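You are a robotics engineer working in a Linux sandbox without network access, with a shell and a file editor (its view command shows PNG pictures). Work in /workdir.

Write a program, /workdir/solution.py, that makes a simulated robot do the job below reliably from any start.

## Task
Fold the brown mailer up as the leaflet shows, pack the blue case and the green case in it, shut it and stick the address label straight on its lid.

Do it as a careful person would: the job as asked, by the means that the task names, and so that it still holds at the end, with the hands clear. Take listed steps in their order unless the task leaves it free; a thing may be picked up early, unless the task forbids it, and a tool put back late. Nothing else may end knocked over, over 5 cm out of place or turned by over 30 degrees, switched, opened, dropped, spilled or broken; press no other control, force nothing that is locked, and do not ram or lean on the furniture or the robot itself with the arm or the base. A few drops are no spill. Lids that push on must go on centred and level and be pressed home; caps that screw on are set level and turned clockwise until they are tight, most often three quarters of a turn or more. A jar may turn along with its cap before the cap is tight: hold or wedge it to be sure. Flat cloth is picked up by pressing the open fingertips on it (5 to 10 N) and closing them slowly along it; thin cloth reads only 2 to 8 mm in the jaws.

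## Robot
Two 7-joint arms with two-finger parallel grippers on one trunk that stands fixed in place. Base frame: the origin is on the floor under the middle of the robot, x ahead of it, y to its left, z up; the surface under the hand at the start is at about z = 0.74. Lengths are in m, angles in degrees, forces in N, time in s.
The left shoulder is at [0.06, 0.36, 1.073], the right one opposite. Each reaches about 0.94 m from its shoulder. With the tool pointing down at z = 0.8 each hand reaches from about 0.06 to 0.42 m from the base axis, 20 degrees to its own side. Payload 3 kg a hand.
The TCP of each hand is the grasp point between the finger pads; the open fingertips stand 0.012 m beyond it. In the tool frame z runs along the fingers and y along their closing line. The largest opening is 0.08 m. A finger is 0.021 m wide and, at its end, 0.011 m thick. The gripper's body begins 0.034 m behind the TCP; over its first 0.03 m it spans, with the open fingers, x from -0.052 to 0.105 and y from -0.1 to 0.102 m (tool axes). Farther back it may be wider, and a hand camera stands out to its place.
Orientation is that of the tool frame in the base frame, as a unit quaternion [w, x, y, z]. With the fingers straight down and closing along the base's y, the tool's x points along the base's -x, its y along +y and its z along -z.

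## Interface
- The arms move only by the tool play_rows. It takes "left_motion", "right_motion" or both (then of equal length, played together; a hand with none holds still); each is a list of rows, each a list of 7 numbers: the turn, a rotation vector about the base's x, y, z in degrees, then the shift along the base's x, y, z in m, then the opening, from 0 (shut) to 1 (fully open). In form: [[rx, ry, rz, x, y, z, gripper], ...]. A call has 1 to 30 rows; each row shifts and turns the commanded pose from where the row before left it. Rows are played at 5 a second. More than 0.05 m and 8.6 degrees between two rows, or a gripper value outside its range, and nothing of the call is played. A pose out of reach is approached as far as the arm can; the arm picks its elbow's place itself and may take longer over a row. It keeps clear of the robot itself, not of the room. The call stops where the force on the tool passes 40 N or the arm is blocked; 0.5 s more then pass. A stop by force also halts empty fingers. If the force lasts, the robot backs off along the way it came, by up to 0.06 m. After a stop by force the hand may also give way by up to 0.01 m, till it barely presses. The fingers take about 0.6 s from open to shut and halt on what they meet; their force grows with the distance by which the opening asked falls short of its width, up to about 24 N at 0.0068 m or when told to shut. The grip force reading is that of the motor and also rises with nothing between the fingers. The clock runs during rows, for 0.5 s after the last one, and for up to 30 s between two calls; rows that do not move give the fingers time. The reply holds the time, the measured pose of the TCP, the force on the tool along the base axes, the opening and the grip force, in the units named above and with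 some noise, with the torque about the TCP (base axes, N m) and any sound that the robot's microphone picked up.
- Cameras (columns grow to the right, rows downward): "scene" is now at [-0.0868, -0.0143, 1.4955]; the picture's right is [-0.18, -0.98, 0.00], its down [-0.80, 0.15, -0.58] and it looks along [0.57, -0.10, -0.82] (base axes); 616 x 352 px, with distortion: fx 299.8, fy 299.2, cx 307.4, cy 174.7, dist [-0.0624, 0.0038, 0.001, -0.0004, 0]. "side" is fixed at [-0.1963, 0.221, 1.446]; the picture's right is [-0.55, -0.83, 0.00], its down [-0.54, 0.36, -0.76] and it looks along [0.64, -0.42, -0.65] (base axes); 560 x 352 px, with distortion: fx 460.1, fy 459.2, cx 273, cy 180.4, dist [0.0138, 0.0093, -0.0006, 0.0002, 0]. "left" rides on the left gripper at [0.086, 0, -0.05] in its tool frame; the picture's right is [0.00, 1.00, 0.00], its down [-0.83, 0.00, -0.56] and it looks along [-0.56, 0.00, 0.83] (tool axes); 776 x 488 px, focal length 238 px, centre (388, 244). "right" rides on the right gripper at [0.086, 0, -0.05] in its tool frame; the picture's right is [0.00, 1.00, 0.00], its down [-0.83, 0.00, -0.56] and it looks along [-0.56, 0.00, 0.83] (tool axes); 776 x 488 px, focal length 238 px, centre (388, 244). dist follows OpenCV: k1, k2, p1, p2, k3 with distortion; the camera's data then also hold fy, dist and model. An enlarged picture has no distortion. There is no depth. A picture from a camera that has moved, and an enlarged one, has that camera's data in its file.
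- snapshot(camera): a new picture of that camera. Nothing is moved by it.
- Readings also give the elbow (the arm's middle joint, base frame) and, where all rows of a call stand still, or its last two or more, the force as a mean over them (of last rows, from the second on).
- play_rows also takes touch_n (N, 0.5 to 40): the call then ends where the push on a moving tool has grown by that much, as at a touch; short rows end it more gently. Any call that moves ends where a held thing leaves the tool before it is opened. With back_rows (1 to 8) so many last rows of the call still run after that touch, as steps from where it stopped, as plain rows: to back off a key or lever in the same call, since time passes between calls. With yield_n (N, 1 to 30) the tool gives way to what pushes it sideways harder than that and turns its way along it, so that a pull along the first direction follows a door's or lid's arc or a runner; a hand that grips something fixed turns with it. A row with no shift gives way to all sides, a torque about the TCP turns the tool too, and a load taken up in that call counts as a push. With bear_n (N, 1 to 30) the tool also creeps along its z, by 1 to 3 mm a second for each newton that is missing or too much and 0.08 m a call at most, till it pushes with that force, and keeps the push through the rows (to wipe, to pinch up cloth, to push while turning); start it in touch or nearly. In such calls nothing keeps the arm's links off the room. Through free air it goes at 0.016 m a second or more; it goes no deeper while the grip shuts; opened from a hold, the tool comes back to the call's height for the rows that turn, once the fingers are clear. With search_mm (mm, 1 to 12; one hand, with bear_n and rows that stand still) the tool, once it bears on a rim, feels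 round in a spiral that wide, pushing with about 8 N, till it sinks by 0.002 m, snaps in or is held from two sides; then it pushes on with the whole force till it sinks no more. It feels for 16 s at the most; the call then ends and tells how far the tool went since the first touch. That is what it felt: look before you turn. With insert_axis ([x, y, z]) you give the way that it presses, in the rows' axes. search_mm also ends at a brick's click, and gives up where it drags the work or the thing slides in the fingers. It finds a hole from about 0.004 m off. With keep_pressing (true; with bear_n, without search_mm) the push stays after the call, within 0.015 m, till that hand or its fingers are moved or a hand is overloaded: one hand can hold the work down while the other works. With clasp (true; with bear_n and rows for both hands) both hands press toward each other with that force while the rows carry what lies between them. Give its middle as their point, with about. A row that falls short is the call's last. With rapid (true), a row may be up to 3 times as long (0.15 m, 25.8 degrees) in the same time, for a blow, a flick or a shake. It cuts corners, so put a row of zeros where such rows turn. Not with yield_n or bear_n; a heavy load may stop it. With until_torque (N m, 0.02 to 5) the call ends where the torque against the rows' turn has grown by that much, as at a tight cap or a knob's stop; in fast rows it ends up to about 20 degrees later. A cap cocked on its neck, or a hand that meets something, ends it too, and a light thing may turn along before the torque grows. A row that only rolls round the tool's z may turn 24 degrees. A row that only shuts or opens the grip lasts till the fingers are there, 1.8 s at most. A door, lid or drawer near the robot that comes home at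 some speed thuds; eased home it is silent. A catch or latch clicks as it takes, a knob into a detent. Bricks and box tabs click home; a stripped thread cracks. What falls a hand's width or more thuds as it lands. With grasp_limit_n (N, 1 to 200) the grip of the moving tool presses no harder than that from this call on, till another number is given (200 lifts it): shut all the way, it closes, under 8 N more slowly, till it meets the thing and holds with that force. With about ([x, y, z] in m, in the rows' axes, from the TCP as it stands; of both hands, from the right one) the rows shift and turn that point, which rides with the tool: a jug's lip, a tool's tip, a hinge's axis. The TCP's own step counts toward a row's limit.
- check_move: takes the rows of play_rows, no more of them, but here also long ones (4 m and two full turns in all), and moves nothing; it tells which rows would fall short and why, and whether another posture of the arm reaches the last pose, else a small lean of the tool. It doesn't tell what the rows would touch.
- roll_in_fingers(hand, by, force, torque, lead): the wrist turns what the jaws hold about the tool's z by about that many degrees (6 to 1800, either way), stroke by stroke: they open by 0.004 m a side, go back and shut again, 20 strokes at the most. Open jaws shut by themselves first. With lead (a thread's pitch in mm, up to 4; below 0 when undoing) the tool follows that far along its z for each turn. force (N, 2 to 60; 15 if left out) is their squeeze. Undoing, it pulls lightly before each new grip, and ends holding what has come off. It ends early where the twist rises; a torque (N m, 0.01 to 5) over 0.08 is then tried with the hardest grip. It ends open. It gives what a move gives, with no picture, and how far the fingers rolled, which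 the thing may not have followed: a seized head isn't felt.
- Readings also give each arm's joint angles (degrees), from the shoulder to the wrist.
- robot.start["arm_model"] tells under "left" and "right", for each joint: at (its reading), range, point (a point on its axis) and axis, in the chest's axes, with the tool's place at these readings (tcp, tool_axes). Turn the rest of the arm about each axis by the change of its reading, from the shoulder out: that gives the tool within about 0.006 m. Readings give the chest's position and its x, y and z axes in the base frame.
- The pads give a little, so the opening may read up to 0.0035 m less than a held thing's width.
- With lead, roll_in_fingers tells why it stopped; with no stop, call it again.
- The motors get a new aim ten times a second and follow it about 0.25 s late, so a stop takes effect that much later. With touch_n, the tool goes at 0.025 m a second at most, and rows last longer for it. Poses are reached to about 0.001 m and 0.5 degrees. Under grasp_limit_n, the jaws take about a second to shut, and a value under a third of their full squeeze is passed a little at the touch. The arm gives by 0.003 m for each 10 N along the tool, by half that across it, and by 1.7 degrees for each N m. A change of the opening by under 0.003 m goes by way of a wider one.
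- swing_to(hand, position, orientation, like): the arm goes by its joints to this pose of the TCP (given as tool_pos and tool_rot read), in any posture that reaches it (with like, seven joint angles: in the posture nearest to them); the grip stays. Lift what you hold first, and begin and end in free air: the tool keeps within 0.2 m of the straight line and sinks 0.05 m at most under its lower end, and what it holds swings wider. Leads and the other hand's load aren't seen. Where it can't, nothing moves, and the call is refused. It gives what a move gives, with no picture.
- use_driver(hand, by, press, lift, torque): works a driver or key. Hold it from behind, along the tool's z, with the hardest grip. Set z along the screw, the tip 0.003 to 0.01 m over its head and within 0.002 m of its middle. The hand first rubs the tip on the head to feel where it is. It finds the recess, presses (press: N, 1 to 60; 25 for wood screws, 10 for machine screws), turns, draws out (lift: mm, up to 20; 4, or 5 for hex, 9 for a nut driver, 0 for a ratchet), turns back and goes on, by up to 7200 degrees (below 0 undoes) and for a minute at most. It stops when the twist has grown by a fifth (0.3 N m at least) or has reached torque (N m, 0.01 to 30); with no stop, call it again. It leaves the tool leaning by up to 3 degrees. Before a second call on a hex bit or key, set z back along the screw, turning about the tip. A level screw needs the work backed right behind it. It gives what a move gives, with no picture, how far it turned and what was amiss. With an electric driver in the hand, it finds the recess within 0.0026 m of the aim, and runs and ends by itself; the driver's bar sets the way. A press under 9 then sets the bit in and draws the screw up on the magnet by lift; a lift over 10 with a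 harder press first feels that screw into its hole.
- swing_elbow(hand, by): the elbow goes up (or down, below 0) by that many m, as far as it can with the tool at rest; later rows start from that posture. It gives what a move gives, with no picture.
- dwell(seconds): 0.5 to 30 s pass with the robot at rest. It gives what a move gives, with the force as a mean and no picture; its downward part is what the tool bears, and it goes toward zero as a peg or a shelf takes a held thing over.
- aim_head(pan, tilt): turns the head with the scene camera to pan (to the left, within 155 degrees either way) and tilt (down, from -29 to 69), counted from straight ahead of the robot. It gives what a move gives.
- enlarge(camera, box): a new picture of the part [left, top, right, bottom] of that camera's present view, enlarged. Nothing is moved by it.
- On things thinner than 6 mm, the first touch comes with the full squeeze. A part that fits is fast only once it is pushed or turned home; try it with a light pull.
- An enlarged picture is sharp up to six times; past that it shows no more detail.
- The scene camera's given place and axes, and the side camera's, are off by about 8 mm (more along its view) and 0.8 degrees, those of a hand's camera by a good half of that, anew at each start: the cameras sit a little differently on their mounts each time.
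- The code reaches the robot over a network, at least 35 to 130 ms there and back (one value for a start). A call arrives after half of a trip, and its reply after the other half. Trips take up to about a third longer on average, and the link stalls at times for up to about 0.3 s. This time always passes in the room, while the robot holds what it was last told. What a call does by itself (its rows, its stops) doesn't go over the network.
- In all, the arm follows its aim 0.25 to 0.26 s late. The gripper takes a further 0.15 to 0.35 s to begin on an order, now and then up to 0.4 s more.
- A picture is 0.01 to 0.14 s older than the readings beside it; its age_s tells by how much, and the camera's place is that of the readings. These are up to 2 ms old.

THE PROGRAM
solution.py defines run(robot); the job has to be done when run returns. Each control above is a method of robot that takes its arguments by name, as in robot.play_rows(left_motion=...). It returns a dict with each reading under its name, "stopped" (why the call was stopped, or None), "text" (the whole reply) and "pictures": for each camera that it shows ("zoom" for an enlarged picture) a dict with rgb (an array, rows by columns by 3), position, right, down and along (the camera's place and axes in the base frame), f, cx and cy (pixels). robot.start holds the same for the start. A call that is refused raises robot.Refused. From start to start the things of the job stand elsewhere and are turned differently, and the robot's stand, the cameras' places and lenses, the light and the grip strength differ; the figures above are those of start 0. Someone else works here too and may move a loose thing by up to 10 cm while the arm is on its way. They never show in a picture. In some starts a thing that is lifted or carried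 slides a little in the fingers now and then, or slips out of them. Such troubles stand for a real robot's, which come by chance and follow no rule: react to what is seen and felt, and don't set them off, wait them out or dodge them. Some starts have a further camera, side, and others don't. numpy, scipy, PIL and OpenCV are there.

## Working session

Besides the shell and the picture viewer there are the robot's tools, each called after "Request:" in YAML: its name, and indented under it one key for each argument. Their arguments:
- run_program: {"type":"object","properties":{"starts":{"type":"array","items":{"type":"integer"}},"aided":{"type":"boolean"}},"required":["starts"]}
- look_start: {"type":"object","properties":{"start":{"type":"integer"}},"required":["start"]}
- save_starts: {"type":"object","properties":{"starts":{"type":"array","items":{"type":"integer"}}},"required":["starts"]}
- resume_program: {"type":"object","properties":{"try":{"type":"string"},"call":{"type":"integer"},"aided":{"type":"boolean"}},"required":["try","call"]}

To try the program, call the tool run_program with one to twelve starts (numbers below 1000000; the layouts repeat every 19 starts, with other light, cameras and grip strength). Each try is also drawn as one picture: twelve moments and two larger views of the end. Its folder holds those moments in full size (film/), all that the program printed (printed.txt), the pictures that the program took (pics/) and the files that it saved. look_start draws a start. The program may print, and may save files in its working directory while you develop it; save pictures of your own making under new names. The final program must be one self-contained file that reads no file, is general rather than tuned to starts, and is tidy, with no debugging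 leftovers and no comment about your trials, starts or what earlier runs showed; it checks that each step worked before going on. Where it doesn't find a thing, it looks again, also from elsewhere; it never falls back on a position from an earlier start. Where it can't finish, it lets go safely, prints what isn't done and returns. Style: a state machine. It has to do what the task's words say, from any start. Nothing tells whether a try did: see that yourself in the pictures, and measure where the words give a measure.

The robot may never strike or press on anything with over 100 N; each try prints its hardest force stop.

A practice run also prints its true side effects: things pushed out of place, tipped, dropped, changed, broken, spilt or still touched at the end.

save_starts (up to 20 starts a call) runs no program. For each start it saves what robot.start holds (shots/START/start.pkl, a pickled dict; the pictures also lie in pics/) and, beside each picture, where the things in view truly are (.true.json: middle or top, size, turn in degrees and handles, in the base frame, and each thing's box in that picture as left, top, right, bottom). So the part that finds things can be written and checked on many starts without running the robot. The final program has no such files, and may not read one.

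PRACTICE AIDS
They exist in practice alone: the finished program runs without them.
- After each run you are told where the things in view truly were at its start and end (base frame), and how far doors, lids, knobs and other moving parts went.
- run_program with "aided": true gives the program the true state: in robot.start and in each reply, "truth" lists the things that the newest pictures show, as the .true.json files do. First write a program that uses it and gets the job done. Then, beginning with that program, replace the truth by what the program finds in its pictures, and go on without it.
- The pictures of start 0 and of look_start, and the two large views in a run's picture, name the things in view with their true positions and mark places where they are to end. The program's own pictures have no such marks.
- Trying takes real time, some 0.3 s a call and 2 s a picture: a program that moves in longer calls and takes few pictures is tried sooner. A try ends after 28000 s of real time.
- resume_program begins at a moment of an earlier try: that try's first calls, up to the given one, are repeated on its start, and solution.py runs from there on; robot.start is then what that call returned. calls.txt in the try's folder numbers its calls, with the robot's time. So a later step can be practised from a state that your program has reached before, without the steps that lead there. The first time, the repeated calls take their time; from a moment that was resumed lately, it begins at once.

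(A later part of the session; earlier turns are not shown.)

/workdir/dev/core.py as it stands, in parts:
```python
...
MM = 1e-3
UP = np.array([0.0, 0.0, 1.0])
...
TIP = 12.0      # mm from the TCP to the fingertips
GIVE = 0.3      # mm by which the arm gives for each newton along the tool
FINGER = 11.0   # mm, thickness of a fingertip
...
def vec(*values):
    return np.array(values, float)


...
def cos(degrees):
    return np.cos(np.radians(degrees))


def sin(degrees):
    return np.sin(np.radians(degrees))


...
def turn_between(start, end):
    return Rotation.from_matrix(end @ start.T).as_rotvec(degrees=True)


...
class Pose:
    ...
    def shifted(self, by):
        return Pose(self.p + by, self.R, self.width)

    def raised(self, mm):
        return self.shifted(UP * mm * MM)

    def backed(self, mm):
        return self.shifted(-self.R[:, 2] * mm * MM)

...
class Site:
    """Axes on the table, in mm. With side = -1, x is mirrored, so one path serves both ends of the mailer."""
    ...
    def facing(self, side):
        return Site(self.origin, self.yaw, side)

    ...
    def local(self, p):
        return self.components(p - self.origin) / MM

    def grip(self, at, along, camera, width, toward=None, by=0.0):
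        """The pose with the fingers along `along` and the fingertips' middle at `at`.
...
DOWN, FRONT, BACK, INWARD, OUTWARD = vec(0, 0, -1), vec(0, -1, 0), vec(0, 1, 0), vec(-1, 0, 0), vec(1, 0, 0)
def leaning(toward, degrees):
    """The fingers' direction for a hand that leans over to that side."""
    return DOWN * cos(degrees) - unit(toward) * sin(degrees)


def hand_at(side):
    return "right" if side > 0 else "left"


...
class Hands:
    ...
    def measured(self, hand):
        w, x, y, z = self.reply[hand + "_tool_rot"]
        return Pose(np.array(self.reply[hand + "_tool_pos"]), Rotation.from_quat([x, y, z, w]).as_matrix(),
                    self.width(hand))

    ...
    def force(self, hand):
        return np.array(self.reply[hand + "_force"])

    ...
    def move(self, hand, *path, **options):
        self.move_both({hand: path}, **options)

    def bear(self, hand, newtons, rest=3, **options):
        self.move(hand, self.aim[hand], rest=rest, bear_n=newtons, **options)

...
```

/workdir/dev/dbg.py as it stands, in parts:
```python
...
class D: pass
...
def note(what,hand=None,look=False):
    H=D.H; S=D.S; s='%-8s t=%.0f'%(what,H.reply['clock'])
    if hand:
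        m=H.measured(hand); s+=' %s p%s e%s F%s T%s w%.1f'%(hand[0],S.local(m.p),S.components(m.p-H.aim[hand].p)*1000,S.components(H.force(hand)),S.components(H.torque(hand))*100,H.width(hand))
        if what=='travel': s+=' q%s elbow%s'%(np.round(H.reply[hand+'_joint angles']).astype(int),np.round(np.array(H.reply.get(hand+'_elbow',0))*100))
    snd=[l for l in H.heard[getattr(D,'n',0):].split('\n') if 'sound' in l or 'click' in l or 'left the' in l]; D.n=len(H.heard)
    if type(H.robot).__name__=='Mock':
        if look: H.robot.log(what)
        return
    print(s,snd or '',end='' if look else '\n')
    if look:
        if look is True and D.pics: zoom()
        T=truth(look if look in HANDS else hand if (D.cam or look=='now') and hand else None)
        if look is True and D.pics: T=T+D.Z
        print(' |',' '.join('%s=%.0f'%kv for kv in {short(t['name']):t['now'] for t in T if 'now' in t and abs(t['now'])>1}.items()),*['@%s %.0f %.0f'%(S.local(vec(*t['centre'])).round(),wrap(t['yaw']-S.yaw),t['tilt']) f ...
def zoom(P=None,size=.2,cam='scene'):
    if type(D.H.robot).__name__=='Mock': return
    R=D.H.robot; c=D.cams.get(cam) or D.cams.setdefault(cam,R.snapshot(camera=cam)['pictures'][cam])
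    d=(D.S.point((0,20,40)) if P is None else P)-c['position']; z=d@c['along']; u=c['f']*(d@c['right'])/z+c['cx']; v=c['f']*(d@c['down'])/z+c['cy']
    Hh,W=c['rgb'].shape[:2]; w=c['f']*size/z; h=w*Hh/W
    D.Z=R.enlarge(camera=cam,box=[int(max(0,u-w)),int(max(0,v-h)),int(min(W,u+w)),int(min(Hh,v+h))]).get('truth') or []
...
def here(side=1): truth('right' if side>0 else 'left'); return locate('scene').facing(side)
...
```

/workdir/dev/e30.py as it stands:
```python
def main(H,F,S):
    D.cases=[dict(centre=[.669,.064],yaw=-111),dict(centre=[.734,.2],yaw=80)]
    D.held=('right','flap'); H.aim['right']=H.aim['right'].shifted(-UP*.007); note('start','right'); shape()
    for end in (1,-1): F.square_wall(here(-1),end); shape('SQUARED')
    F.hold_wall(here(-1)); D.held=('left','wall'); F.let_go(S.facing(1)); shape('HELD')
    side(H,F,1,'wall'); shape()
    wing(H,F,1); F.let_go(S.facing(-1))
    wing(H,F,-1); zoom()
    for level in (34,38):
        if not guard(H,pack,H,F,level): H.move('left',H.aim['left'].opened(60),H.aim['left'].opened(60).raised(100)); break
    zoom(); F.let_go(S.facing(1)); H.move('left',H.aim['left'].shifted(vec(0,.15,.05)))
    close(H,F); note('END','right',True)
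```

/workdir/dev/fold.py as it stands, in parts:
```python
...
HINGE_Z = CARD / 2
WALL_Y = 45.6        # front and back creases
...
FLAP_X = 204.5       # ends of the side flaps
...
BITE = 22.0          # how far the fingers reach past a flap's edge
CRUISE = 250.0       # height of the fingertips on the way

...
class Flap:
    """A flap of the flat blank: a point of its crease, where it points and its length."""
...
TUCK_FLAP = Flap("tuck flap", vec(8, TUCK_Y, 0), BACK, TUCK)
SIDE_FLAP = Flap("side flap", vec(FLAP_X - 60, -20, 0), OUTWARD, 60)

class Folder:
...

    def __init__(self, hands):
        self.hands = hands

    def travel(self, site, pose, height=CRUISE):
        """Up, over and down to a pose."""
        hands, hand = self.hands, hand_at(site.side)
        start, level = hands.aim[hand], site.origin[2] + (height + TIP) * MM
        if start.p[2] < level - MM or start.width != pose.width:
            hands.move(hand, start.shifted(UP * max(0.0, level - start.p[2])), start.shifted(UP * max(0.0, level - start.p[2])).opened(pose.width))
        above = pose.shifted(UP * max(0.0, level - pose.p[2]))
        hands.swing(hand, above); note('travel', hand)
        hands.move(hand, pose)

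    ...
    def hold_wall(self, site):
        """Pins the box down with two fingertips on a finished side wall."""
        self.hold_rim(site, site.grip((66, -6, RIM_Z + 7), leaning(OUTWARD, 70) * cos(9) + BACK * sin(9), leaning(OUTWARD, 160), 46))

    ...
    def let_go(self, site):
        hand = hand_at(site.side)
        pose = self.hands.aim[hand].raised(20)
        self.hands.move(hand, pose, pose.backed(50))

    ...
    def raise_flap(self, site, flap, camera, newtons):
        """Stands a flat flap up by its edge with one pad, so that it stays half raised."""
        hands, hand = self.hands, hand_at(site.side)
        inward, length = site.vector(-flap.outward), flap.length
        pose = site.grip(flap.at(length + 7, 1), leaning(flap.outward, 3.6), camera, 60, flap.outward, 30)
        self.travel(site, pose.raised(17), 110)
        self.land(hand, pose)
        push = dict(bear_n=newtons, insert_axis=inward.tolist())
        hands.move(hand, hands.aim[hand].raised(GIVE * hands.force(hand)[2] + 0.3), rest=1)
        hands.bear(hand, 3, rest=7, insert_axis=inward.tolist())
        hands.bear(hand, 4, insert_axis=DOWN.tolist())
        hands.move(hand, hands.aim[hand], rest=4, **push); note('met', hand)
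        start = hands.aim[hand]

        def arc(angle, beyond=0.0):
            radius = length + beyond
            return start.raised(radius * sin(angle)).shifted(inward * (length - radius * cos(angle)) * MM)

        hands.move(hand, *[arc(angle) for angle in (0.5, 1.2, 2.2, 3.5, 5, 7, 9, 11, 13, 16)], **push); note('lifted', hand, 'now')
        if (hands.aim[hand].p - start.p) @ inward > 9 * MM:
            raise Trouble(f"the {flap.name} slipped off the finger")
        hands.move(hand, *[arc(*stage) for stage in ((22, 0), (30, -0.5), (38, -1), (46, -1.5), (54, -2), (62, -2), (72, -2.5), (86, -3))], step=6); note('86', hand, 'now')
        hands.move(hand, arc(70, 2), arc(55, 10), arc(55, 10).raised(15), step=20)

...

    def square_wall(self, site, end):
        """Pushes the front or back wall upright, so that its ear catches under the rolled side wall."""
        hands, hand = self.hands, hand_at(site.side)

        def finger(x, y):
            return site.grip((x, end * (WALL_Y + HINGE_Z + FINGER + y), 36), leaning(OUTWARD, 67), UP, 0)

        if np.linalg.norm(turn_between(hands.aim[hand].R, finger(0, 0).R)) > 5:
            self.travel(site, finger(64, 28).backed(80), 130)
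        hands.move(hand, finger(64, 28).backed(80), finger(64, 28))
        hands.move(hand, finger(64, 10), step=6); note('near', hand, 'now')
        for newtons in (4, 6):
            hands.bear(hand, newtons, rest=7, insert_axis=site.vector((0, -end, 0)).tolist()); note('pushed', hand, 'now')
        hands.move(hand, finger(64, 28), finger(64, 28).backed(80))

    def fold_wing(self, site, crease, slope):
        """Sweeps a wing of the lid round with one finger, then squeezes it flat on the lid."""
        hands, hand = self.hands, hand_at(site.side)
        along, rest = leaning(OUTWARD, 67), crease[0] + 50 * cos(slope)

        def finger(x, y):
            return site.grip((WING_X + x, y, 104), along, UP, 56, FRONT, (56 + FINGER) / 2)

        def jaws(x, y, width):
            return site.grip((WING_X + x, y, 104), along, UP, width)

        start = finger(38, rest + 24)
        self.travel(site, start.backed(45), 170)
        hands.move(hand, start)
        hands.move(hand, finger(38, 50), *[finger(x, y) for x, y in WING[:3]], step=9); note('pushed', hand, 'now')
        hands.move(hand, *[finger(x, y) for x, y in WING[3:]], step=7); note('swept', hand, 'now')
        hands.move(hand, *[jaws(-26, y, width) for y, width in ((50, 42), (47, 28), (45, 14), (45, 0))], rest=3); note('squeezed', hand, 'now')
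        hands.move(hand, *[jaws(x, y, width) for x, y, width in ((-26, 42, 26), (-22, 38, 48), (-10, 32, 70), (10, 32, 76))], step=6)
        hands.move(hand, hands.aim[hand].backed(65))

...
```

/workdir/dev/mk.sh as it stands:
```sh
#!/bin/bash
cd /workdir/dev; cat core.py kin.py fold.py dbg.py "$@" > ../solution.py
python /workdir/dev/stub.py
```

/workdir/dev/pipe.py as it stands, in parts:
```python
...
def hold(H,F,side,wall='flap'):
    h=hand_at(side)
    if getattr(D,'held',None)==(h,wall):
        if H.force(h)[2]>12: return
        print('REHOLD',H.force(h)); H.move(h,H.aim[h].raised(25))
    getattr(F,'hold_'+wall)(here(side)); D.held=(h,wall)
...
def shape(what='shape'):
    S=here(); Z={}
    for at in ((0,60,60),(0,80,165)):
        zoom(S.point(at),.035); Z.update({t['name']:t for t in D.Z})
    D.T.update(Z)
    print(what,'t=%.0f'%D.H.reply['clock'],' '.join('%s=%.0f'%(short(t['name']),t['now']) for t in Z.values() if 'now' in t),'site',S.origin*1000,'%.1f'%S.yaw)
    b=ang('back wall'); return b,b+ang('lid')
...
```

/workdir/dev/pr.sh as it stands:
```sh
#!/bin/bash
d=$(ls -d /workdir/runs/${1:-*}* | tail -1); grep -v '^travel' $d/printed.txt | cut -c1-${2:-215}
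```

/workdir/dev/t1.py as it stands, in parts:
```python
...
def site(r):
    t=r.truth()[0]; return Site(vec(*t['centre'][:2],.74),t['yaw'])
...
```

```bash
cd /workdir; grep -h -E '^(hold|met|lifted)' runs/048*/printed.txt runs/049*/printed.txt runs/050*/printed.txt runs/051*/printed.txt | cut -c1-175; ls runs/053_start8/pics | grep png | tr '\n' ' '
```

```text
hold     t=50 l p[-75.9  49.7  17.8] e[ 0.1 -0.3  8. ] F[-3.1 -6.  26.7] T[-15.7  12.4   7. ] w75.0 
met      t=65 r p[ 59.2 -73.8  11.4] e[-0.8 -2.2 -0.4] F[ 2.9 -7.4  6.6] T[ 8.  -1.2  0. ] w59.8 
lifted   t=67 r p[ 60.8 -69.5  26.6] e[ 0.8 -1.8 -1.2] F[ 1.4 -6.  -0.7] T[-3.  -0.9  8. ] w60.7  | lbe=3 fw=6 low=3 llw=2 @[1. 3. 6.] 1 3
hold     t=86 l p[-144.8   -0.4   17.9] e[-0.8 -0.4  7.1] F[ 0.1 -1.6 23.7] T[-16.6   7.1   3. ] w63.6 
met      t=102 r p[  9.1 214.6  13.2] e[1.1 1.5 0.2] F[0.  5.  2.9] T[19.8 -3.3 -1. ] w60.4 
lifted   t=105 r p[ 10.  210.4  27. ] e[ 2.   2.4 -0. ] F[3.8 7.9 0.4] T[  9.8  -3.7 -16. ] w60.8  | lid=2 lfe=1 lbe=1 llw=1 bw=2 fw=38 @[-0. -2.  2.] -1 0
hold     t=202 r p[144.8  -0.3  17.3] e[ 0.8 -0.3  7.7] F[-2.  -5.6 25.8] T[-3.4 -7.8 -7. ] w63.9 
met      t=249 l p[-176.1  -20.4   15.1] e[-1.8 -0.4  1.7] F[-6.  -1.2  6. ] T[-6.  17.4  3. ] w60.8 
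lifted   t=251 l p[-173.1  -20.1   28.7] e[-1.8 -0.1 -1.2] F[-6.1  0.2 -0.5] T[-4.7  5.3 -1. ] w60.8  | riw=2 row=4 low=-2 rfe=90 rbe=89 lfe=99 lbe=86 rlw=1 @[0. 0. 8.] -0 4
met      t=271 l p[-176.4  -20.1   14.8] e[-1.1 -0.1  2.1] F[-3.7  0.5  4.2] T[ 0.3  6.  -1. ] w60.6 
lifted   t=273 l p[-171.6  -21.1   28. ] e[-1.7 -1.1 -1.2] F[-5.8 -0.4  1. ] T[-0.9  1.1 -2. ] w60.4  | liw=-20 riw=1 low=16 rfe=90 rbe=89 lfe=91 lbe=86 rlw=1 @[0. 0. 2.] -0 0
met      t=293 l p[-175.4  -20.6   13.9] e[-1.2 -0.6 -0.6] F[-3.9 -1.   5. ] T[-1.9  1.1 -6. ] w60.6 
lifted   t=296 l p[-171.2  -22.1   29.4] e[-1.7 -2.1 -1.7] F[-5.5  1.5  1.5] T[-1.   0.1  1. ] w60.9  | liw=-20 riw=1 low=16 rbe=89 rfe=90 lfe=91 lbe=86 rlw=1 @[0. 0. 2.] -0 0
met      t=316 l p[-176.2  -19.5   14.4] e[-1.   0.5  1. ] F[-3.4 -1.   4.1] T[ 0.2  4.  -3. ] w60.3 
lifted   t=319 l p[-171.   -21.1   30.7] e[-0.8 -1.1  0.8] F[-2.7 -1.3  1. ] T[ 5.2  2.7 -1. ] w60.7  | liw=-19 riw=1 low=16 rbe=89 rfe=90 lfe=91 lbe=86 rlw=1 @[0. 0. 2.] -0 0
met      t=248 l p[-177.4  -20.5   13.2] e[-1.3 -0.5 -1. ] F[-4.3  0.7  1.9] T[-3.1  2.9 -4. ] w59.7 
lifted   t=250 l p[-173.5  -19.8   28.9] e[-0.9  0.2 -1.9] F[-3.2  1.2 -0.5] T[-3.2  4.9 -5. ] w59.8  | rwt=-1 liw=3 riw=1 lwt=4 rbe=65 low=5 rfe=86 lfe=93 lbe=88 @[0. 0. 2.] 
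hold     t=305 l p[-89.    1.7  73.6] e[0.2 1.7 5.4] F[-2.1  0.5 17.9] T[-28.6 -10.1  -3. ] w54.0 
met      t=323 r p[177.1 -21.2  14.8] e[ 0.3 -1.2  2.1] F[ 1.1 -0.7  3. ] T[-0.9 -1.1  8. ] w60.2 
lifted   t=326 r p[173.3 -20.2  30.6] e[ 1.1 -0.2  1.4] F[ 3.5 -0.3  0.6] T[-3.8 -2.3  2. ] w60.7  | liw=77 riw=5 lwt=45 rwt=6 low=48 lfe=98 lbe=88 row=4 rfe=86 rbe=65 @[1. 0.
met      t=247 l p[-175.7  -20.1   15.8] e[-1.1 -0.1  1.4] F[-3.7  0.2  5.5] T[-5.1  1.8 -3. ] w59.5 
lifted   t=250 l p[-172.9  -19.7   30.3] e[-1.3  0.3 -0.7] F[-4.4 -0.6 -0.1] T[1.7 7.1 1. ] w60.1  | riw=1 row=3 rbe=65 low=-1 rfe=86 lfe=98 lbe=88 @[1. 0. 9.] 0 4
hold     t=347 l p[-89.3   2.4  75. ] e[-0.   2.4  5. ] F[-2.1 -0.5 16.8] T[-21.7  -6.3  -4. ] w53.5 
met      t=365 r p[178.4 -20.8  14.8] e[ 1.2 -0.8  0.6] F[ 3.8 -0.2  3.2] T[-0.3 -6.1  2. ] w60.1 
lifted   t=367 r p[173.  -19.2  30.4] e[ 0.9  0.8 -0.4] F[3.  0.4 0.1] T[ 2.4 -3.8  1. ] w60.6  | liw=63 riw=3 lwt=57 rwt=4 low=52 lfe=98 lbe=88 row=5 rfe=86 rbe=64 @[1. 0. 2.
met      t=248 l p[-177.   -21.4   14.9] e[-0.9 -1.4  1.2] F[-3.2  1.3  4.8] T[  0.1  -3.  -10. ] w59.7 
lifted   t=250 l p[-173.2  -19.6   29.1] e[-0.8  0.4 -1.1] F[-2.8 -1.7  0. ] T[0.9 3.  2. ] w59.8  | rwt=-1 riw=1 lwt=1 row=2 rbe=65 low=3 rfe=86 lfe=94 lbe=88 @[0. 0. 5.] 0 2
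hold     t=315 l p[-89.9  -1.   37.6] e[-0.6 -1.  -0.3] F[-0.2 -0.1 -1.1] T[-0.1  1.   0. ] w53.7 
met      t=332 r p[178.2 -18.5  14.9] e[ 0.6  1.5 -0.3] F[ 1.9 -0.4  2.5] T[-1.7 -4.2  1. ] w59.9 
lifted   t=334 r p[174.3 -18.9  28.8] e[-0.   1.1 -3. ] F[-0.1 -0.2 -0.2] T[-2.8 -2.2 -2. ] w59.8  | low=89 liw=99 lfe=89 lwt=81 lbe=89 rfe=86 rbe=64 @[1. 0. 1.] -0 0
met      t=354 r p[177.8 -20.5  14.2] e[ 0.8 -0.5  1.5] F[ 2.8 -1.2  1.9] T[-1.3  3.9  5. ] w60.5 
lifted   t=356 r p[172.5 -20.5  30.2] e[ 0.2 -0.5  1. ] F[ 0.8 -0.2  0. ] T[ 0.2 -2.   2. ] w60.4  | low=90 riw=2 liw=99 lfe=90 lwt=81 rwt=2 lbe=89 row=4 rfe=87 rbe=64 @[0. 0.
252_scene.png 253_right.png 254_scene.png 255_scene.png 256_zoom.png 257_zoom.png 258_left.png 259_scene.png 265_left.png 267_left.png 269_left.png 271_right.png 272_scene.png 273_zoom.png 274_zoom.png 275_left.png 276_scene.png 279_left.png 281_left.png 283_left.png 285_right.png 286_scene.png 287_zoom.png 288_zoom.png 289_left.png 290_scene.png 300_right.png 301_scene.png 302_zoom.png 303_zoom.png 304_right.png 305_scene.png 317_right.png 319_right.png 321_right.png 322_right.png 323_scene.png 334_right.png 337_right.png 339_right.png 340_right.png 341_scene.png 352_right.png 354_right.png 357_right.png 358_zoom.png 
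```

```bash
cd /workdir/dev; python - <<'E'
s=open('fold.py').read()
a=s.index("    def square_wall("); b=s.index("    def fold_wing(")
s=s[:a]+'''    def square_wall(self, site, end):
        """Pushes the front or back wall upright, so that its ear catches under the rolled side wall."""
        hands, hand = self.hands, hand_at(site.side)

        def finger(y):
            return site.grip((68, end * (WALL_Y + HINGE_Z + y), 36), leaning(OUTWARD, 67), UP, 60, (0, -end, 0), 30 + FINGER)

        if np.linalg.norm(turn_between(hands.aim[hand].R, finger(0).R)) > 5:
            self.travel(site, finger(28).backed(75), 130)
        hands.move(hand, finger(28).backed(75), finger(28)); note('beside', hand)
        hands.move(hand, finger(14), finger(8), step=5, rest=1); note('near', hand, 'now')
        hands.move(hand, finger(2), step=3, rest=2); note('pushed', hand, 'now')
        hands.move(hand, finger(28), finger(28).backed(75))

'''+s[b:]
s=s.replace("camera, 60, flap.outward, 30)","camera, 74, flap.outward, 37)")
s=s.replace("""hands.move(hand, hands.aim[hand].raised(GIVE * hands.force(hand)[2] + 0.3), rest=1)
        hands.bear(hand, 3, rest=7, insert_axis=inward.tolist())
""","""hands.move(hand, hands.aim[hand].raised(GIVE * hands.force(hand)[2] + 0.5), rest=1)
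        for _ in range(4):
            before = hands.measured(hand).p
            hands.bear(hand, 3.5, rest=6, insert_axis=inward.tolist()); note('feel', hand)
            if (hands.measured(hand).p - before) @ inward < 1.2 * MM:
                break
""")
open('fold.py','w').write(s)
s=open('e30.py').read()
s=s.replace("D.held=('right','flap'); H.aim['right']=H.aim['right'].shifted(-UP*.007); note('start','right'); shape()","H.move('right',H.aim['right'].raised(25)); hold(H,F,1); shape()")
s=s.replace("F.hold_wall(here(-1)); D.held=('left','wall'); F.let_go(S.facing(1)); shape('HELD')","F.let_go(S.facing(1)); hold(H,F,-1,'wall'); shape('HELD')")
open('e30.py','w').write(s)
E
./mk.sh pipe.py e30.py
```

```text
stub ok 147 ["TROUBLE the tuck flap is not between the fingers ['']"]
```

Request:
resume_program:
  try: "051_start8"
  call: 214
  aided: true

```text
start 8: the program ran to its end; ended at 423 s after 113 calls; force stops 0; side effects: order box left dust is still touched; order box left roll is still touched; picture: runs/054_start8/film.png
truly, at the start (base frame, m): brown mailer middle [0.528, -0.121, 0.741], turned -104.0 degrees; case middle [0.734, 0.2, 0.748], turned 80.0 degrees; brown mailer inside top [0.532, -0.122, 0.743], turned -104.0 degrees; case middle [0.669, 0.064, 0.748], turned -111.0 degrees; address label middle [0.65, -0.473, 0.815], turned -63.0 degrees; brown mailer left inner wall middle [0.571, 0.051, 0.741], turned to -0.0 degrees (shut 90.0, open 0.0); guide pin middle [0.54, 0.315, 0.792], turned -90.0 degrees; brown mailer left wall top middle [0.563, 0.02, 0.741], turned to -0.0 degrees (shut 90.0, open 0.0); small black plate middle [0.655, 0.325, 0.76], turned -90.0 degrees; guide pin middle [0.49, 0.315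, 0.792], turned -90.0 degrees; brown mailer left outer wall middle [0.555, -0.011, 0.741], turned to -0.0 degrees (shut 90.0, open 0.0); brown mailer left back ear middle [0.623, -0.042, 0.741], turned to 0.0 degrees (shut 90.0, open 0.0); pin block middle [0.515, 0.315, 0.752], turned -90.0 degrees; brown mailer right inner wall middle [0.486, -0.292, 0.741], turned to -0.0 degrees (shut 90.0, open 0.0); brown mailer right wall top middle [0.494, -0.261, 0.741], turned to -0.0 degrees (shut 90.0, open 0.0); brown mailer right back ear middle [0.575, -0.235, 0.741], turned to 0.0 degrees (shut 90.0, open 0.0)
truly, at the end (base frame, m): brown mailer middle [0.481, -0.111, 0.741], turned -99.0 degrees; case middle [0.734, 0.2, 0.748], turned 80.0 degrees; brown mailer inside top [0.485, -0.112, 0.743], turned -99.0 degrees; case middle [0.669, 0.064, 0.748], turned -111.0 degrees; address label middle [0.65, -0.473, 0.815], turned -63.0 degrees; brown mailer left wall top middle [0.493, -0.033, 0.799], turned to 94.6 degrees (shut 90.0, open 0.0); brown mailer left inner wall middle [0.493, -0.036, 0.771], turned to 84.7 degrees (shut 90.0, open 0.0); brown mailer left outer wall middle [0.494, -0.029, 0.771], turned to 90.3 degrees (shut 90.0, open 0.0); brown mailer left back ear middle [0.533, -0.039, 0.775], turned to 89.9 degrees (shut 90.0, open 0.0); brown mailer right front ear middle [0.443, -0.188, 0.769], turned to 85.8 degrees (shut 90.0, open 0.0); brown mailer right wall top middle [0.46, -0.255, 0.742], turned to 0.0 degrees (shut 90.0, open 0.0); brown mailer front wall middle [0.436, -0.104, 0.77], turned to 88.3 degrees (shut 90.0, open 0.0); brown mailer right outer wall middle [0.464, -0.223, 0.742], turned to -0.0 degrees (shut 90.0, open 0.0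); brown mailer right inner wall middle [0.455, -0.286, 0.742], turned to 0.7 degrees (shut 90.0, open 0.0); brown mailer left lid wing middle [0.581, -0.033, 0.834], turned to -1.7 degrees (shut 90.0, open 0.0); brown mailer right back ear middle [0.51, -0.205, 0.774], turned to 64.5 degrees (shut 90.0, open 0.0)
truly, parts that move: brown mailer left inner wall turns from 90 (shut) to 0 (open) degrees: -0 at the start, -0 to -0 on the way, -0 at the end; brown mailer left wall top turns from 90 (shut) to 0 (open) degrees: -0 at the start, -0 to -0 on the way, -0 at the end; brown mailer left outer wall turns from 90 (shut) to 0 (open) degrees: -0 at the start, -0 to -0 on the way, -0 at the end; brown mailer left back ear turns from 90 (shut) to 0 (open) degrees: 0 at the start, 0 to 0 on the way, 0 at the end; brown mailer right inner wall turns from 90 (shut) to 0 (open) degrees: -0 at the start, -0 to -0 on the way, -0 at the end; brown mailer right wall top turns from 90 (shut) to 0 (open) degrees: -0 at the start, -0 to -0 on the way, -0 at the end; brown mailer right back ear turns from 90 (shut) to 0 (open) degrees: 0 at the start, 0 to 0 on the way, 0 at the end; brown mailer right wall top turns from 90 (shut) to 0 (open) degrees: -1.1 at the start, -1.1 to -1.1 on the way, -1.1 at the end
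eel     t=380 r p[170.7 -20.6  18.3] e[ 0.2 -0.6 -0.4] F[0.6 0.1 3.2] T[-8.3 34.1  5. ] w74.1 
feel     t=382 r p[168.5 -20.   17.7] e[ 0.7  0.  -1. ] F[ 2.2 -0.5  3.2] T[-9.1 25.9  2. ] w74.1 
feel     t=384 r p[168.2 -20.1  17.7] e[ 1.2 -0.1 -1. ] F[3.9 0.8 3.6] T[-11.9  31.5  -2. ] w74.1 
met      t=387 r p[168.1 -20.1  17.7] e[ 0.9 -0.1  1.2] F[ 2.9 -0.3  3.8] T[-7.  32.3  2. ] w74.2 
lifted   t=390 r p[158.1 -20.8  33.2] e[-0.2 -0.8  0.2] F[-0.7  0.3  0.8] T[-1.4  2.8 -1. ] w74.1  | lwt=94 liw=85 low=90 riw=1 lbe=90 rfe=86 rbe=64 fw=89 llw=-2 @[-0.  1.  1.] -0 0
86       t=394 r p[111.1 -19.9  72.2] e[-0.1  0.1 -1.2] F[0.1 0.3 0.4] T[-1.  -0.2 -2. ] w74.1  | lwt=94 liw=85 low=90 rfe=86 lbe=90 rbe=64 fw=89 llw=-2 riw=1 @[-0.  1.  1.] -0 0
RAISE    t=395 r p[148.1 -19.8  88.6] e[ 0.7  0.2 -0.2] F[ 0.8  0.  -0.3] T[-1.8 -1.3 -1. ] w74.1  | lwt=94 liw=85 low=90 lbe=90 rfe=86 riw=1 fw=89 llw=-2 rbe=64 @[-0.  1.  1.] -0 0
travel   t=398 r p[174.6 -19.9 121.2] e[-0.7  0.1 -0.8] F[-0.3  0.4 -0.5] T[ 0.5 -3.   2. ] w74.1 q[-11  -2  24 160  13  21  10] elbow[ 13. -34. 139.] 
feel     t=406 r p[171.6 -21.5  19.2] e[ 0.2 -1.5  0.4] F[0.7 0.3 1.8] T[-3.8 24.7  0. ] w74.1 
feel     t=408 r p[167.8 -21.2  18.5] e[ 0.4 -1.2 -0.3] F[ 1.5 -0.5  2.2] T[-4.5 22.6  1. ] w74.1 
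feel     t=410 r p[163.9 -20.1  18.4] e[ 0.3 -0.1 -0.4] F[ 1.2 -0.3  2.4] T[-4.2 33.7  7. ] w74.1 
feel     t=412 r p[162.7 -22.1  19.2] e[ 0.4 -2.1  0.4] F[ 1.3 -0.5  3.9] T[-13.7  36.3   2. ] w74.1 
met      t=415 r p[160.4 -20.8  17.4] e[ 0.8 -0.8 -0.8] F[ 2.7 -1.1  3.7] T[-6.  38.5  4. ] w74.1 
lifted   t=418 r p[151.  -22.3  34.4] e[-0.1 -2.3 -0.3] F[-0.5 -0.1 -0.2] T[2.5 3.4 1. ] w74.1  | lwt=95 liw=85 low=90 lbe=90 rfe=86 rbe=64 fw=88 llw=-2 @[0. 0. 1.] -0 0
86       t=422 r p[102.4 -22.3  74.4] e[-1.1 -2.3 -0.6] F[ 0.7 -1.5  0.6] T[-0.7 -2.1 -1. ] w74.1  | lwt=95 liw=85 low=90 rfe=86 lbe=90 rbe=64 fw=88 llw=-2 @[0. 0. 1.] -0 0
RAISE    t=423 r p[138.7 -23.7  88.6] e[-1.1 -3.7 -1.9] F[-0.5  0.  -0.4] T[ 2.7  2.4 -2. ] w74.1  | lwt=95 liw=85 low=90 lbe=90 rfe=86 fw=88 llw=-2 rbe=64 @[0. 0. 1.] -0 0
TROUBLE RAISE failed ["right joints allow a turn about the tool's z of: [100.0, -280.0]", 'stops so far: 1, the hardest at 40 N']
trouble  t=423 l p[-76.2  -8.9  71.1] e[0.7 0.1 6.9] F[-1.8 -1.6 24.1] T[-16.2   6.6  -1. ] w45.8 
trouble  t=423 r p[138.7 -23.7  88.6] e[-1.1 -3.7 -1.9] F[-0.5  0.  -0.4] T[ 2.7  2.4 -2. ] w74.1  | lwt=95 liw=85 low=90 lbe=90 rfe=86 fw=88 llw=-2 rbe=64 @[0. 0. 1.] -0 0
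```

```bash
cd /workdir; dev/pr.sh 054 230 | sed -E 's/ ([lr][fb]e|[lr]ow)=(8[89]|9[01])//g'
```

```text
hold     t=309 r p[142.9  -0.5  18.1] e[-1.1 -0.5  6.8] F[-1.8 -3.9 22.6] T[-14.9  -2.8  -5. ] w64.4 
shape t=309 rwt=-1 lwt=82 row=-0 riw=1 liw=98 rbe=65 rfe=86 llw=-0 site [ 466. -105.  740.] -93.2
beside   t=317 l p[-90.2 121.1  47. ] e[-11.1   5.    6.3] F[-10.7   5.7   3.5] T[-20.7 -24.2 -36. ] w59.9 
near     t=319 l p[-88.5  99.5  41.6] e[-9.4  3.4  0.9] F[-14.8   4.4   3.4] T[-11.3 -13.6 -38. ] w59.2  | riw=1 llw=-1 rbe=64 rfe=86 liw=98 lwt=81 bw=62 @[6. 2. 2.] -1 1
pushed   t=321 l p[-86.8  95.1  41.9] e[-7.8  5.   1.2] F[-15.7   4.4   4. ] T[-14.1 -15.8 -42. ] w59.2  | riw=1 llw=-1 rbe=64 rfe=86 liw=98 lwt=81 bw=67 @[7. 2. 2.] -1 0
SQUARED t=322 rwt=0 row=-0 riw=1 rbe=64 rfe=86 llw=-1 rlw=0 lwt=81 liw=98 site [ 475. -112.  740.] -96.9
beside   t=325 l p[ -79.  -118.3   39.5] e[ 0.  -2.2 -1.2] F[-0.3 -0.8  0.7] T[2.9 1.4 2. ] w59.8 
near     t=327 l p[-78.9 -98.   41.3] e[ 0.2 -1.9  0.6] F[-1.  -2.4  0.2] T[2.9 1.4 2. ] w59.6  | riw=1 rfe=86 rbe=64 fw=90 liw=98 lwt=81 @[-1.  1.  2.] -0 0
pushed   t=329 l p[-79.3 -89.   40. ] e[-0.2  1.1 -0.7] F[-1.  -2.9  0.6] T[ 5.2 -1.4  8. ] w59.4  | riw=1 rfe=86 rbe=64 fw=90 liw=98 lwt=81 @[-2.  5.  2.] -2 0
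SQUARED t=331 rwt=-0 row=-0 riw=1 rfe=86 rbe=64 rlw=0 lwt=81 liw=98 fw=90 site [ 480. -111.  740.] -98.7
hold     t=346 l p[-75.7  -8.5  71.2] e[ 1.4 -0.6  7. ] F[-1.1 -4.1 23.3] T[-24.9   4.3   1. ] w45.8 
HELD t=346 lwt=94 liw=85 riw=1 rwt=0 row=0 fw=90 rbe=64 rfe=86 llw=-1 site [ 480. -111.  740.] -98.8
feel     t=360 r p[173.6 -19.   18.4] e[0.6 1.  1. ] F[ 2.  -0.7  4. ] T[-14.2  39.3   4. ] w74.2 
met      t=364 r p[170.9 -20.9  16.9] e[ 0.5 -0.9 -0.5] F[1.6 0.4 4. ] T[-8.3 40.2  9. ] w74.2 
lifted   t=366 r p[159.7 -20.1  34. ] e[-0.1 -0.1  0.1] F[-0.3  0.2  0.4] T[-1.  -0.2 -3. ] w74.2  | lwt=95 riw=1 liw=85 rfe=86 fw=90 rbe=64 llw=-2 @[0. 0. 1.] -0 0
RETRY the side flap slipped off the finger
feel     t=380 r p[170.7 -20.6  18.3] e[ 0.2 -0.6 -0.4] F[0.6 0.1 3.2] T[-8.3 34.1  5. ] w74.1 
feel     t=382 r p[168.5 -20.   17.7] e[ 0.7  0.  -1. ] F[ 2.2 -0.5  3.2] T[-9.1 25.9  2. ] w74.1 
feel     t=384 r p[168.2 -20.1  17.7] e[ 1.2 -0.1 -1. ] F[3.9 0.8 3.6] T[-11.9  31.5  -2. ] w74.1 
met      t=387 r p[168.1 -20.1  17.7] e[ 0.9 -0.1  1.2] F[ 2.9 -0.3  3.8] T[-7.  32.3  2. ] w74.2 
lifted   t=390 r p[158.1 -20.8  33.2] e[-0.2 -0.8  0.2] F[-0.7  0.3  0.8] T[-1.4  2.8 -1. ] w74.1  | lwt=94 liw=85 riw=1 rfe=86 rbe=64 fw=89 llw=-2 @[-0.  1.  1.] -0 0
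86       t=394 r p[111.1 -19.9  72.2] e[-0.1  0.1 -1.2] F[0.1 0.3 0.4] T[-1.  -0.2 -2. ] w74.1  | lwt=94 liw=85 rfe=86 rbe=64 fw=89 llw=-2 riw=1 @[-0.  1.  1.] -0 0
RAISE    t=395 r p[148.1 -19.8  88.6] e[ 0.7  0.2 -0.2] F[ 0.8  0.  -0.3] T[-1.8 -1.3 -1. ] w74.1  | lwt=94 liw=85 rfe=86 riw=1 fw=89 llw=-2 rbe=64 @[-0.  1.  1.] -0 0
feel     t=406 r p[171.6 -21.5  19.2] e[ 0.2 -1.5  0.4] F[0.7 0.3 1.8] T[-3.8 24.7  0. ] w74.1 
feel     t=408 r p[167.8 -21.2  18.5] e[ 0.4 -1.2 -0.3] F[ 1.5 -0.5  2.2] T[-4.5 22.6  1. ] w74.1 
feel     t=410 r p[163.9 -20.1  18.4] e[ 0.3 -0.1 -0.4] F[ 1.2 -0.3  2.4] T[-4.2 33.7  7. ] w74.1 
feel     t=412 r p[162.7 -22.1  19.2] e[ 0.4 -2.1  0.4] F[ 1.3 -0.5  3.9] T[-13.7  36.3   2. ] w74.1 
met      t=415 r p[160.4 -20.8  17.4] e[ 0.8 -0.8 -0.8] F[ 2.7 -1.1  3.7] T[-6.  38.5  4. ] w74.1 
lifted   t=418 r p[151.  -22.3  34.4] e[-0.1 -2.3 -0.3] F[-0.5 -0.1 -0.2] T[2.5 3.4 1. ] w74.1  | lwt=95 liw=85 rfe=86 rbe=64 fw=88 llw=-2 @[0. 0. 1.] -0 0
86       t=422 r p[102.4 -22.3  74.4] e[-1.1 -2.3 -0.6] F[ 0.7 -1.5  0.6] T[-0.7 -2.1 -1. ] w74.1  | lwt=95 liw=85 rfe=86 rbe=64 fw=88 llw=-2 @[0. 0. 1.] -0 0
RAISE    t=423 r p[138.7 -23.7  88.6] e[-1.1 -3.7 -1.9] F[-0.5  0.  -0.4] T[ 2.7  2.4 -2. ] w74.1  | lwt=95 liw=85 rfe=86 fw=88 llw=-2 rbe=64 @[0. 0. 1.] -0 0
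TROUBLE RAISE failed ["right joints allow a turn about the tool's z of: [100.0, -280.0]", 'stops so far: 1, the hardest at 40 N']
trouble  t=423 l p[-76.2  -8.9  71.1] e[0.7 0.1 6.9] F[-1.8 -1.6 24.1] T[-16.2   6.6  -1. ] w45.8 
trouble  t=423 r p[138.7 -23.7  88.6] e[-1.1 -3.7 -1.9] F[-0.5  0.  -0.4] T[ 2.7  2.4 -2. ] w74.1  | lwt=95 liw=85 rfe=86 fw=88 llw=-2 rbe=64 @[0. 0. 1.] -0 0
```

```bash
cd /workdir; ls runs/054_start8/pics | grep png | tr '\n' ' '; python - <<'E'
import cv2,numpy as np,glob
a=['runs/053_start8/pics/265_left.png']+sorted(glob.glob('runs/054_start8/pics/*left.png'))[:3]+sorted(glob.glob('runs/054_start8/pics/*zoom.png'))[:0]
print(a)
I=[cv2.imread(f) for f in a]; I=[np.clip(255*(i/np.percentile(i,99))**.7,0,255).astype('u1') for i in I]
cv2.imwrite('/tmp/m.png',np.vstack([np.hstack(I[:2]),np.hstack(I[2:4])]))
E
```

```text
253_scene.png 255_right.png 256_scene.png 264_right.png 265_scene.png 266_scene.png 267_zoom.png 268_zoom.png 269_left.png 270_scene.png 276_left.png 278_left.png 280_right.png 281_scene.png 282_zoom.png 283_zoom.png 284_left.png 285_scene.png 288_left.png 290_left.png 292_right.png 293_scene.png 294_zoom.png 295_zoom.png 297_left.png 298_scene.png 307_right.png 308_scene.png 309_zoom.png 310_zoom.png 311_right.png 312_scene.png 324_right.png 327_right.png 328_scene.png 342_right.png 344_right.png 346_right.png 347_right.png 348_scene.png 363_right.png 365_right.png 367_right.png 368_zoom.png ['runs/053_start8/pics/265_left.png', 'runs/054_start8/pics/269_left.png', 'runs/054_start8/pics/276_left.png', 'runs/054_start8/pics/278_left.png']
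```

View /tmp/m.png

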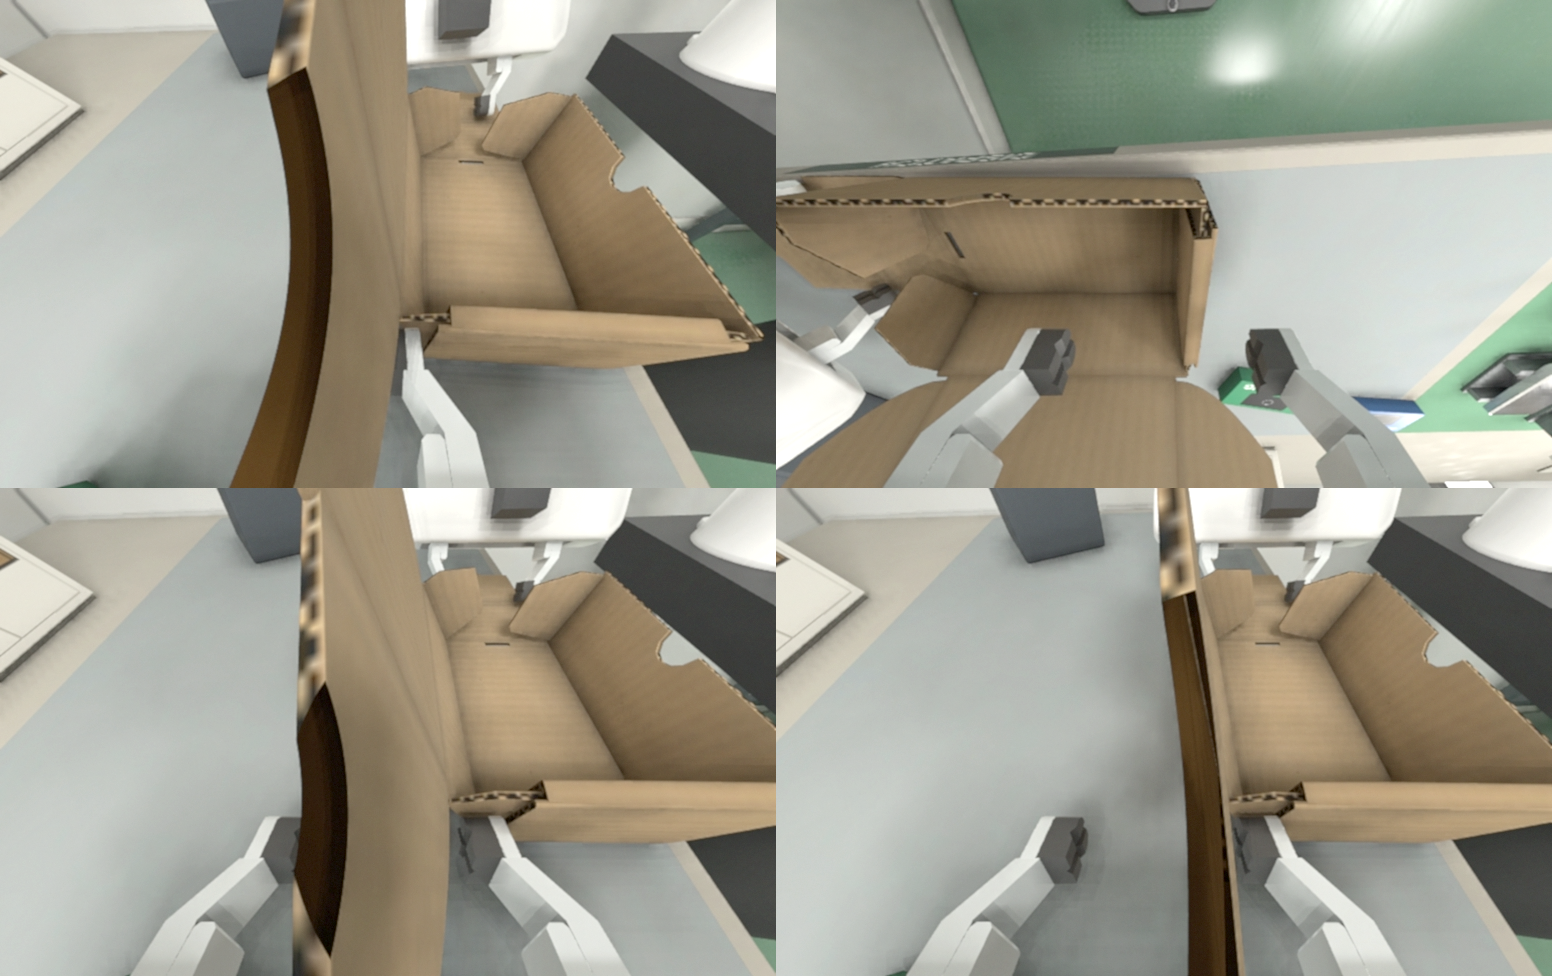

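```bash
cd /workdir/dev; python - <<'E'
s=open('fold.py').read()
s=s.replace('''    def __init__(self, hands):
        self.hands = hands

    def travel(self, site, pose, height=CRUISE):''','''    def __init__(self, hands):
        self.hands = hands
        self.cruise = CRUISE

    def travel(self, site, pose, height=0):''')
s=s.replace("site.origin[2] + (height + TIP) * MM","site.origin[2] + (max(height, self.cruise) + TIP) * MM")
s=s.replace("CRUISE = 250.0 ","CRUISE = 240.0 ")
s=s.replace('Flap("side flap", vec(FLAP_X - 60, -20, 0), OUTWARD, 60)','Flap("side flap", vec(FLAP_X - 60, 0, 0), OUTWARD, 63)')
open('fold.py','w').write(s)
s=open('dbg.py').read()
s=s.replace("        print(' |',' '.join(","        T=T+[dict(name='brown mailer B W',now=bw_of(t,T)) for t in T if t['name'].endswith('back ear') and t['now']>80 and any(u['name']=='brown mailer' for u in T)][:1]\n        print(' |',' '.join(")
s+='''def bw_of(t,T):
    b=[u for u in T if u['name']=='brown mailer'][-1]; y=Site(vec(*b['centre']),b['yaw']).local(vec(*t['centre']))[1]
    th=np.linspace(-10,60,71); return 90-np.interp(y,45.6-20.5*cos(th)+29.6*sin(th),th)
'''
open('dbg.py','w').write(s)
E
./mk.sh pipe.py e30.py
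```

```text
stub ok 149 ["TROUBLE the tuck flap is not between the fingers ['']"]
```

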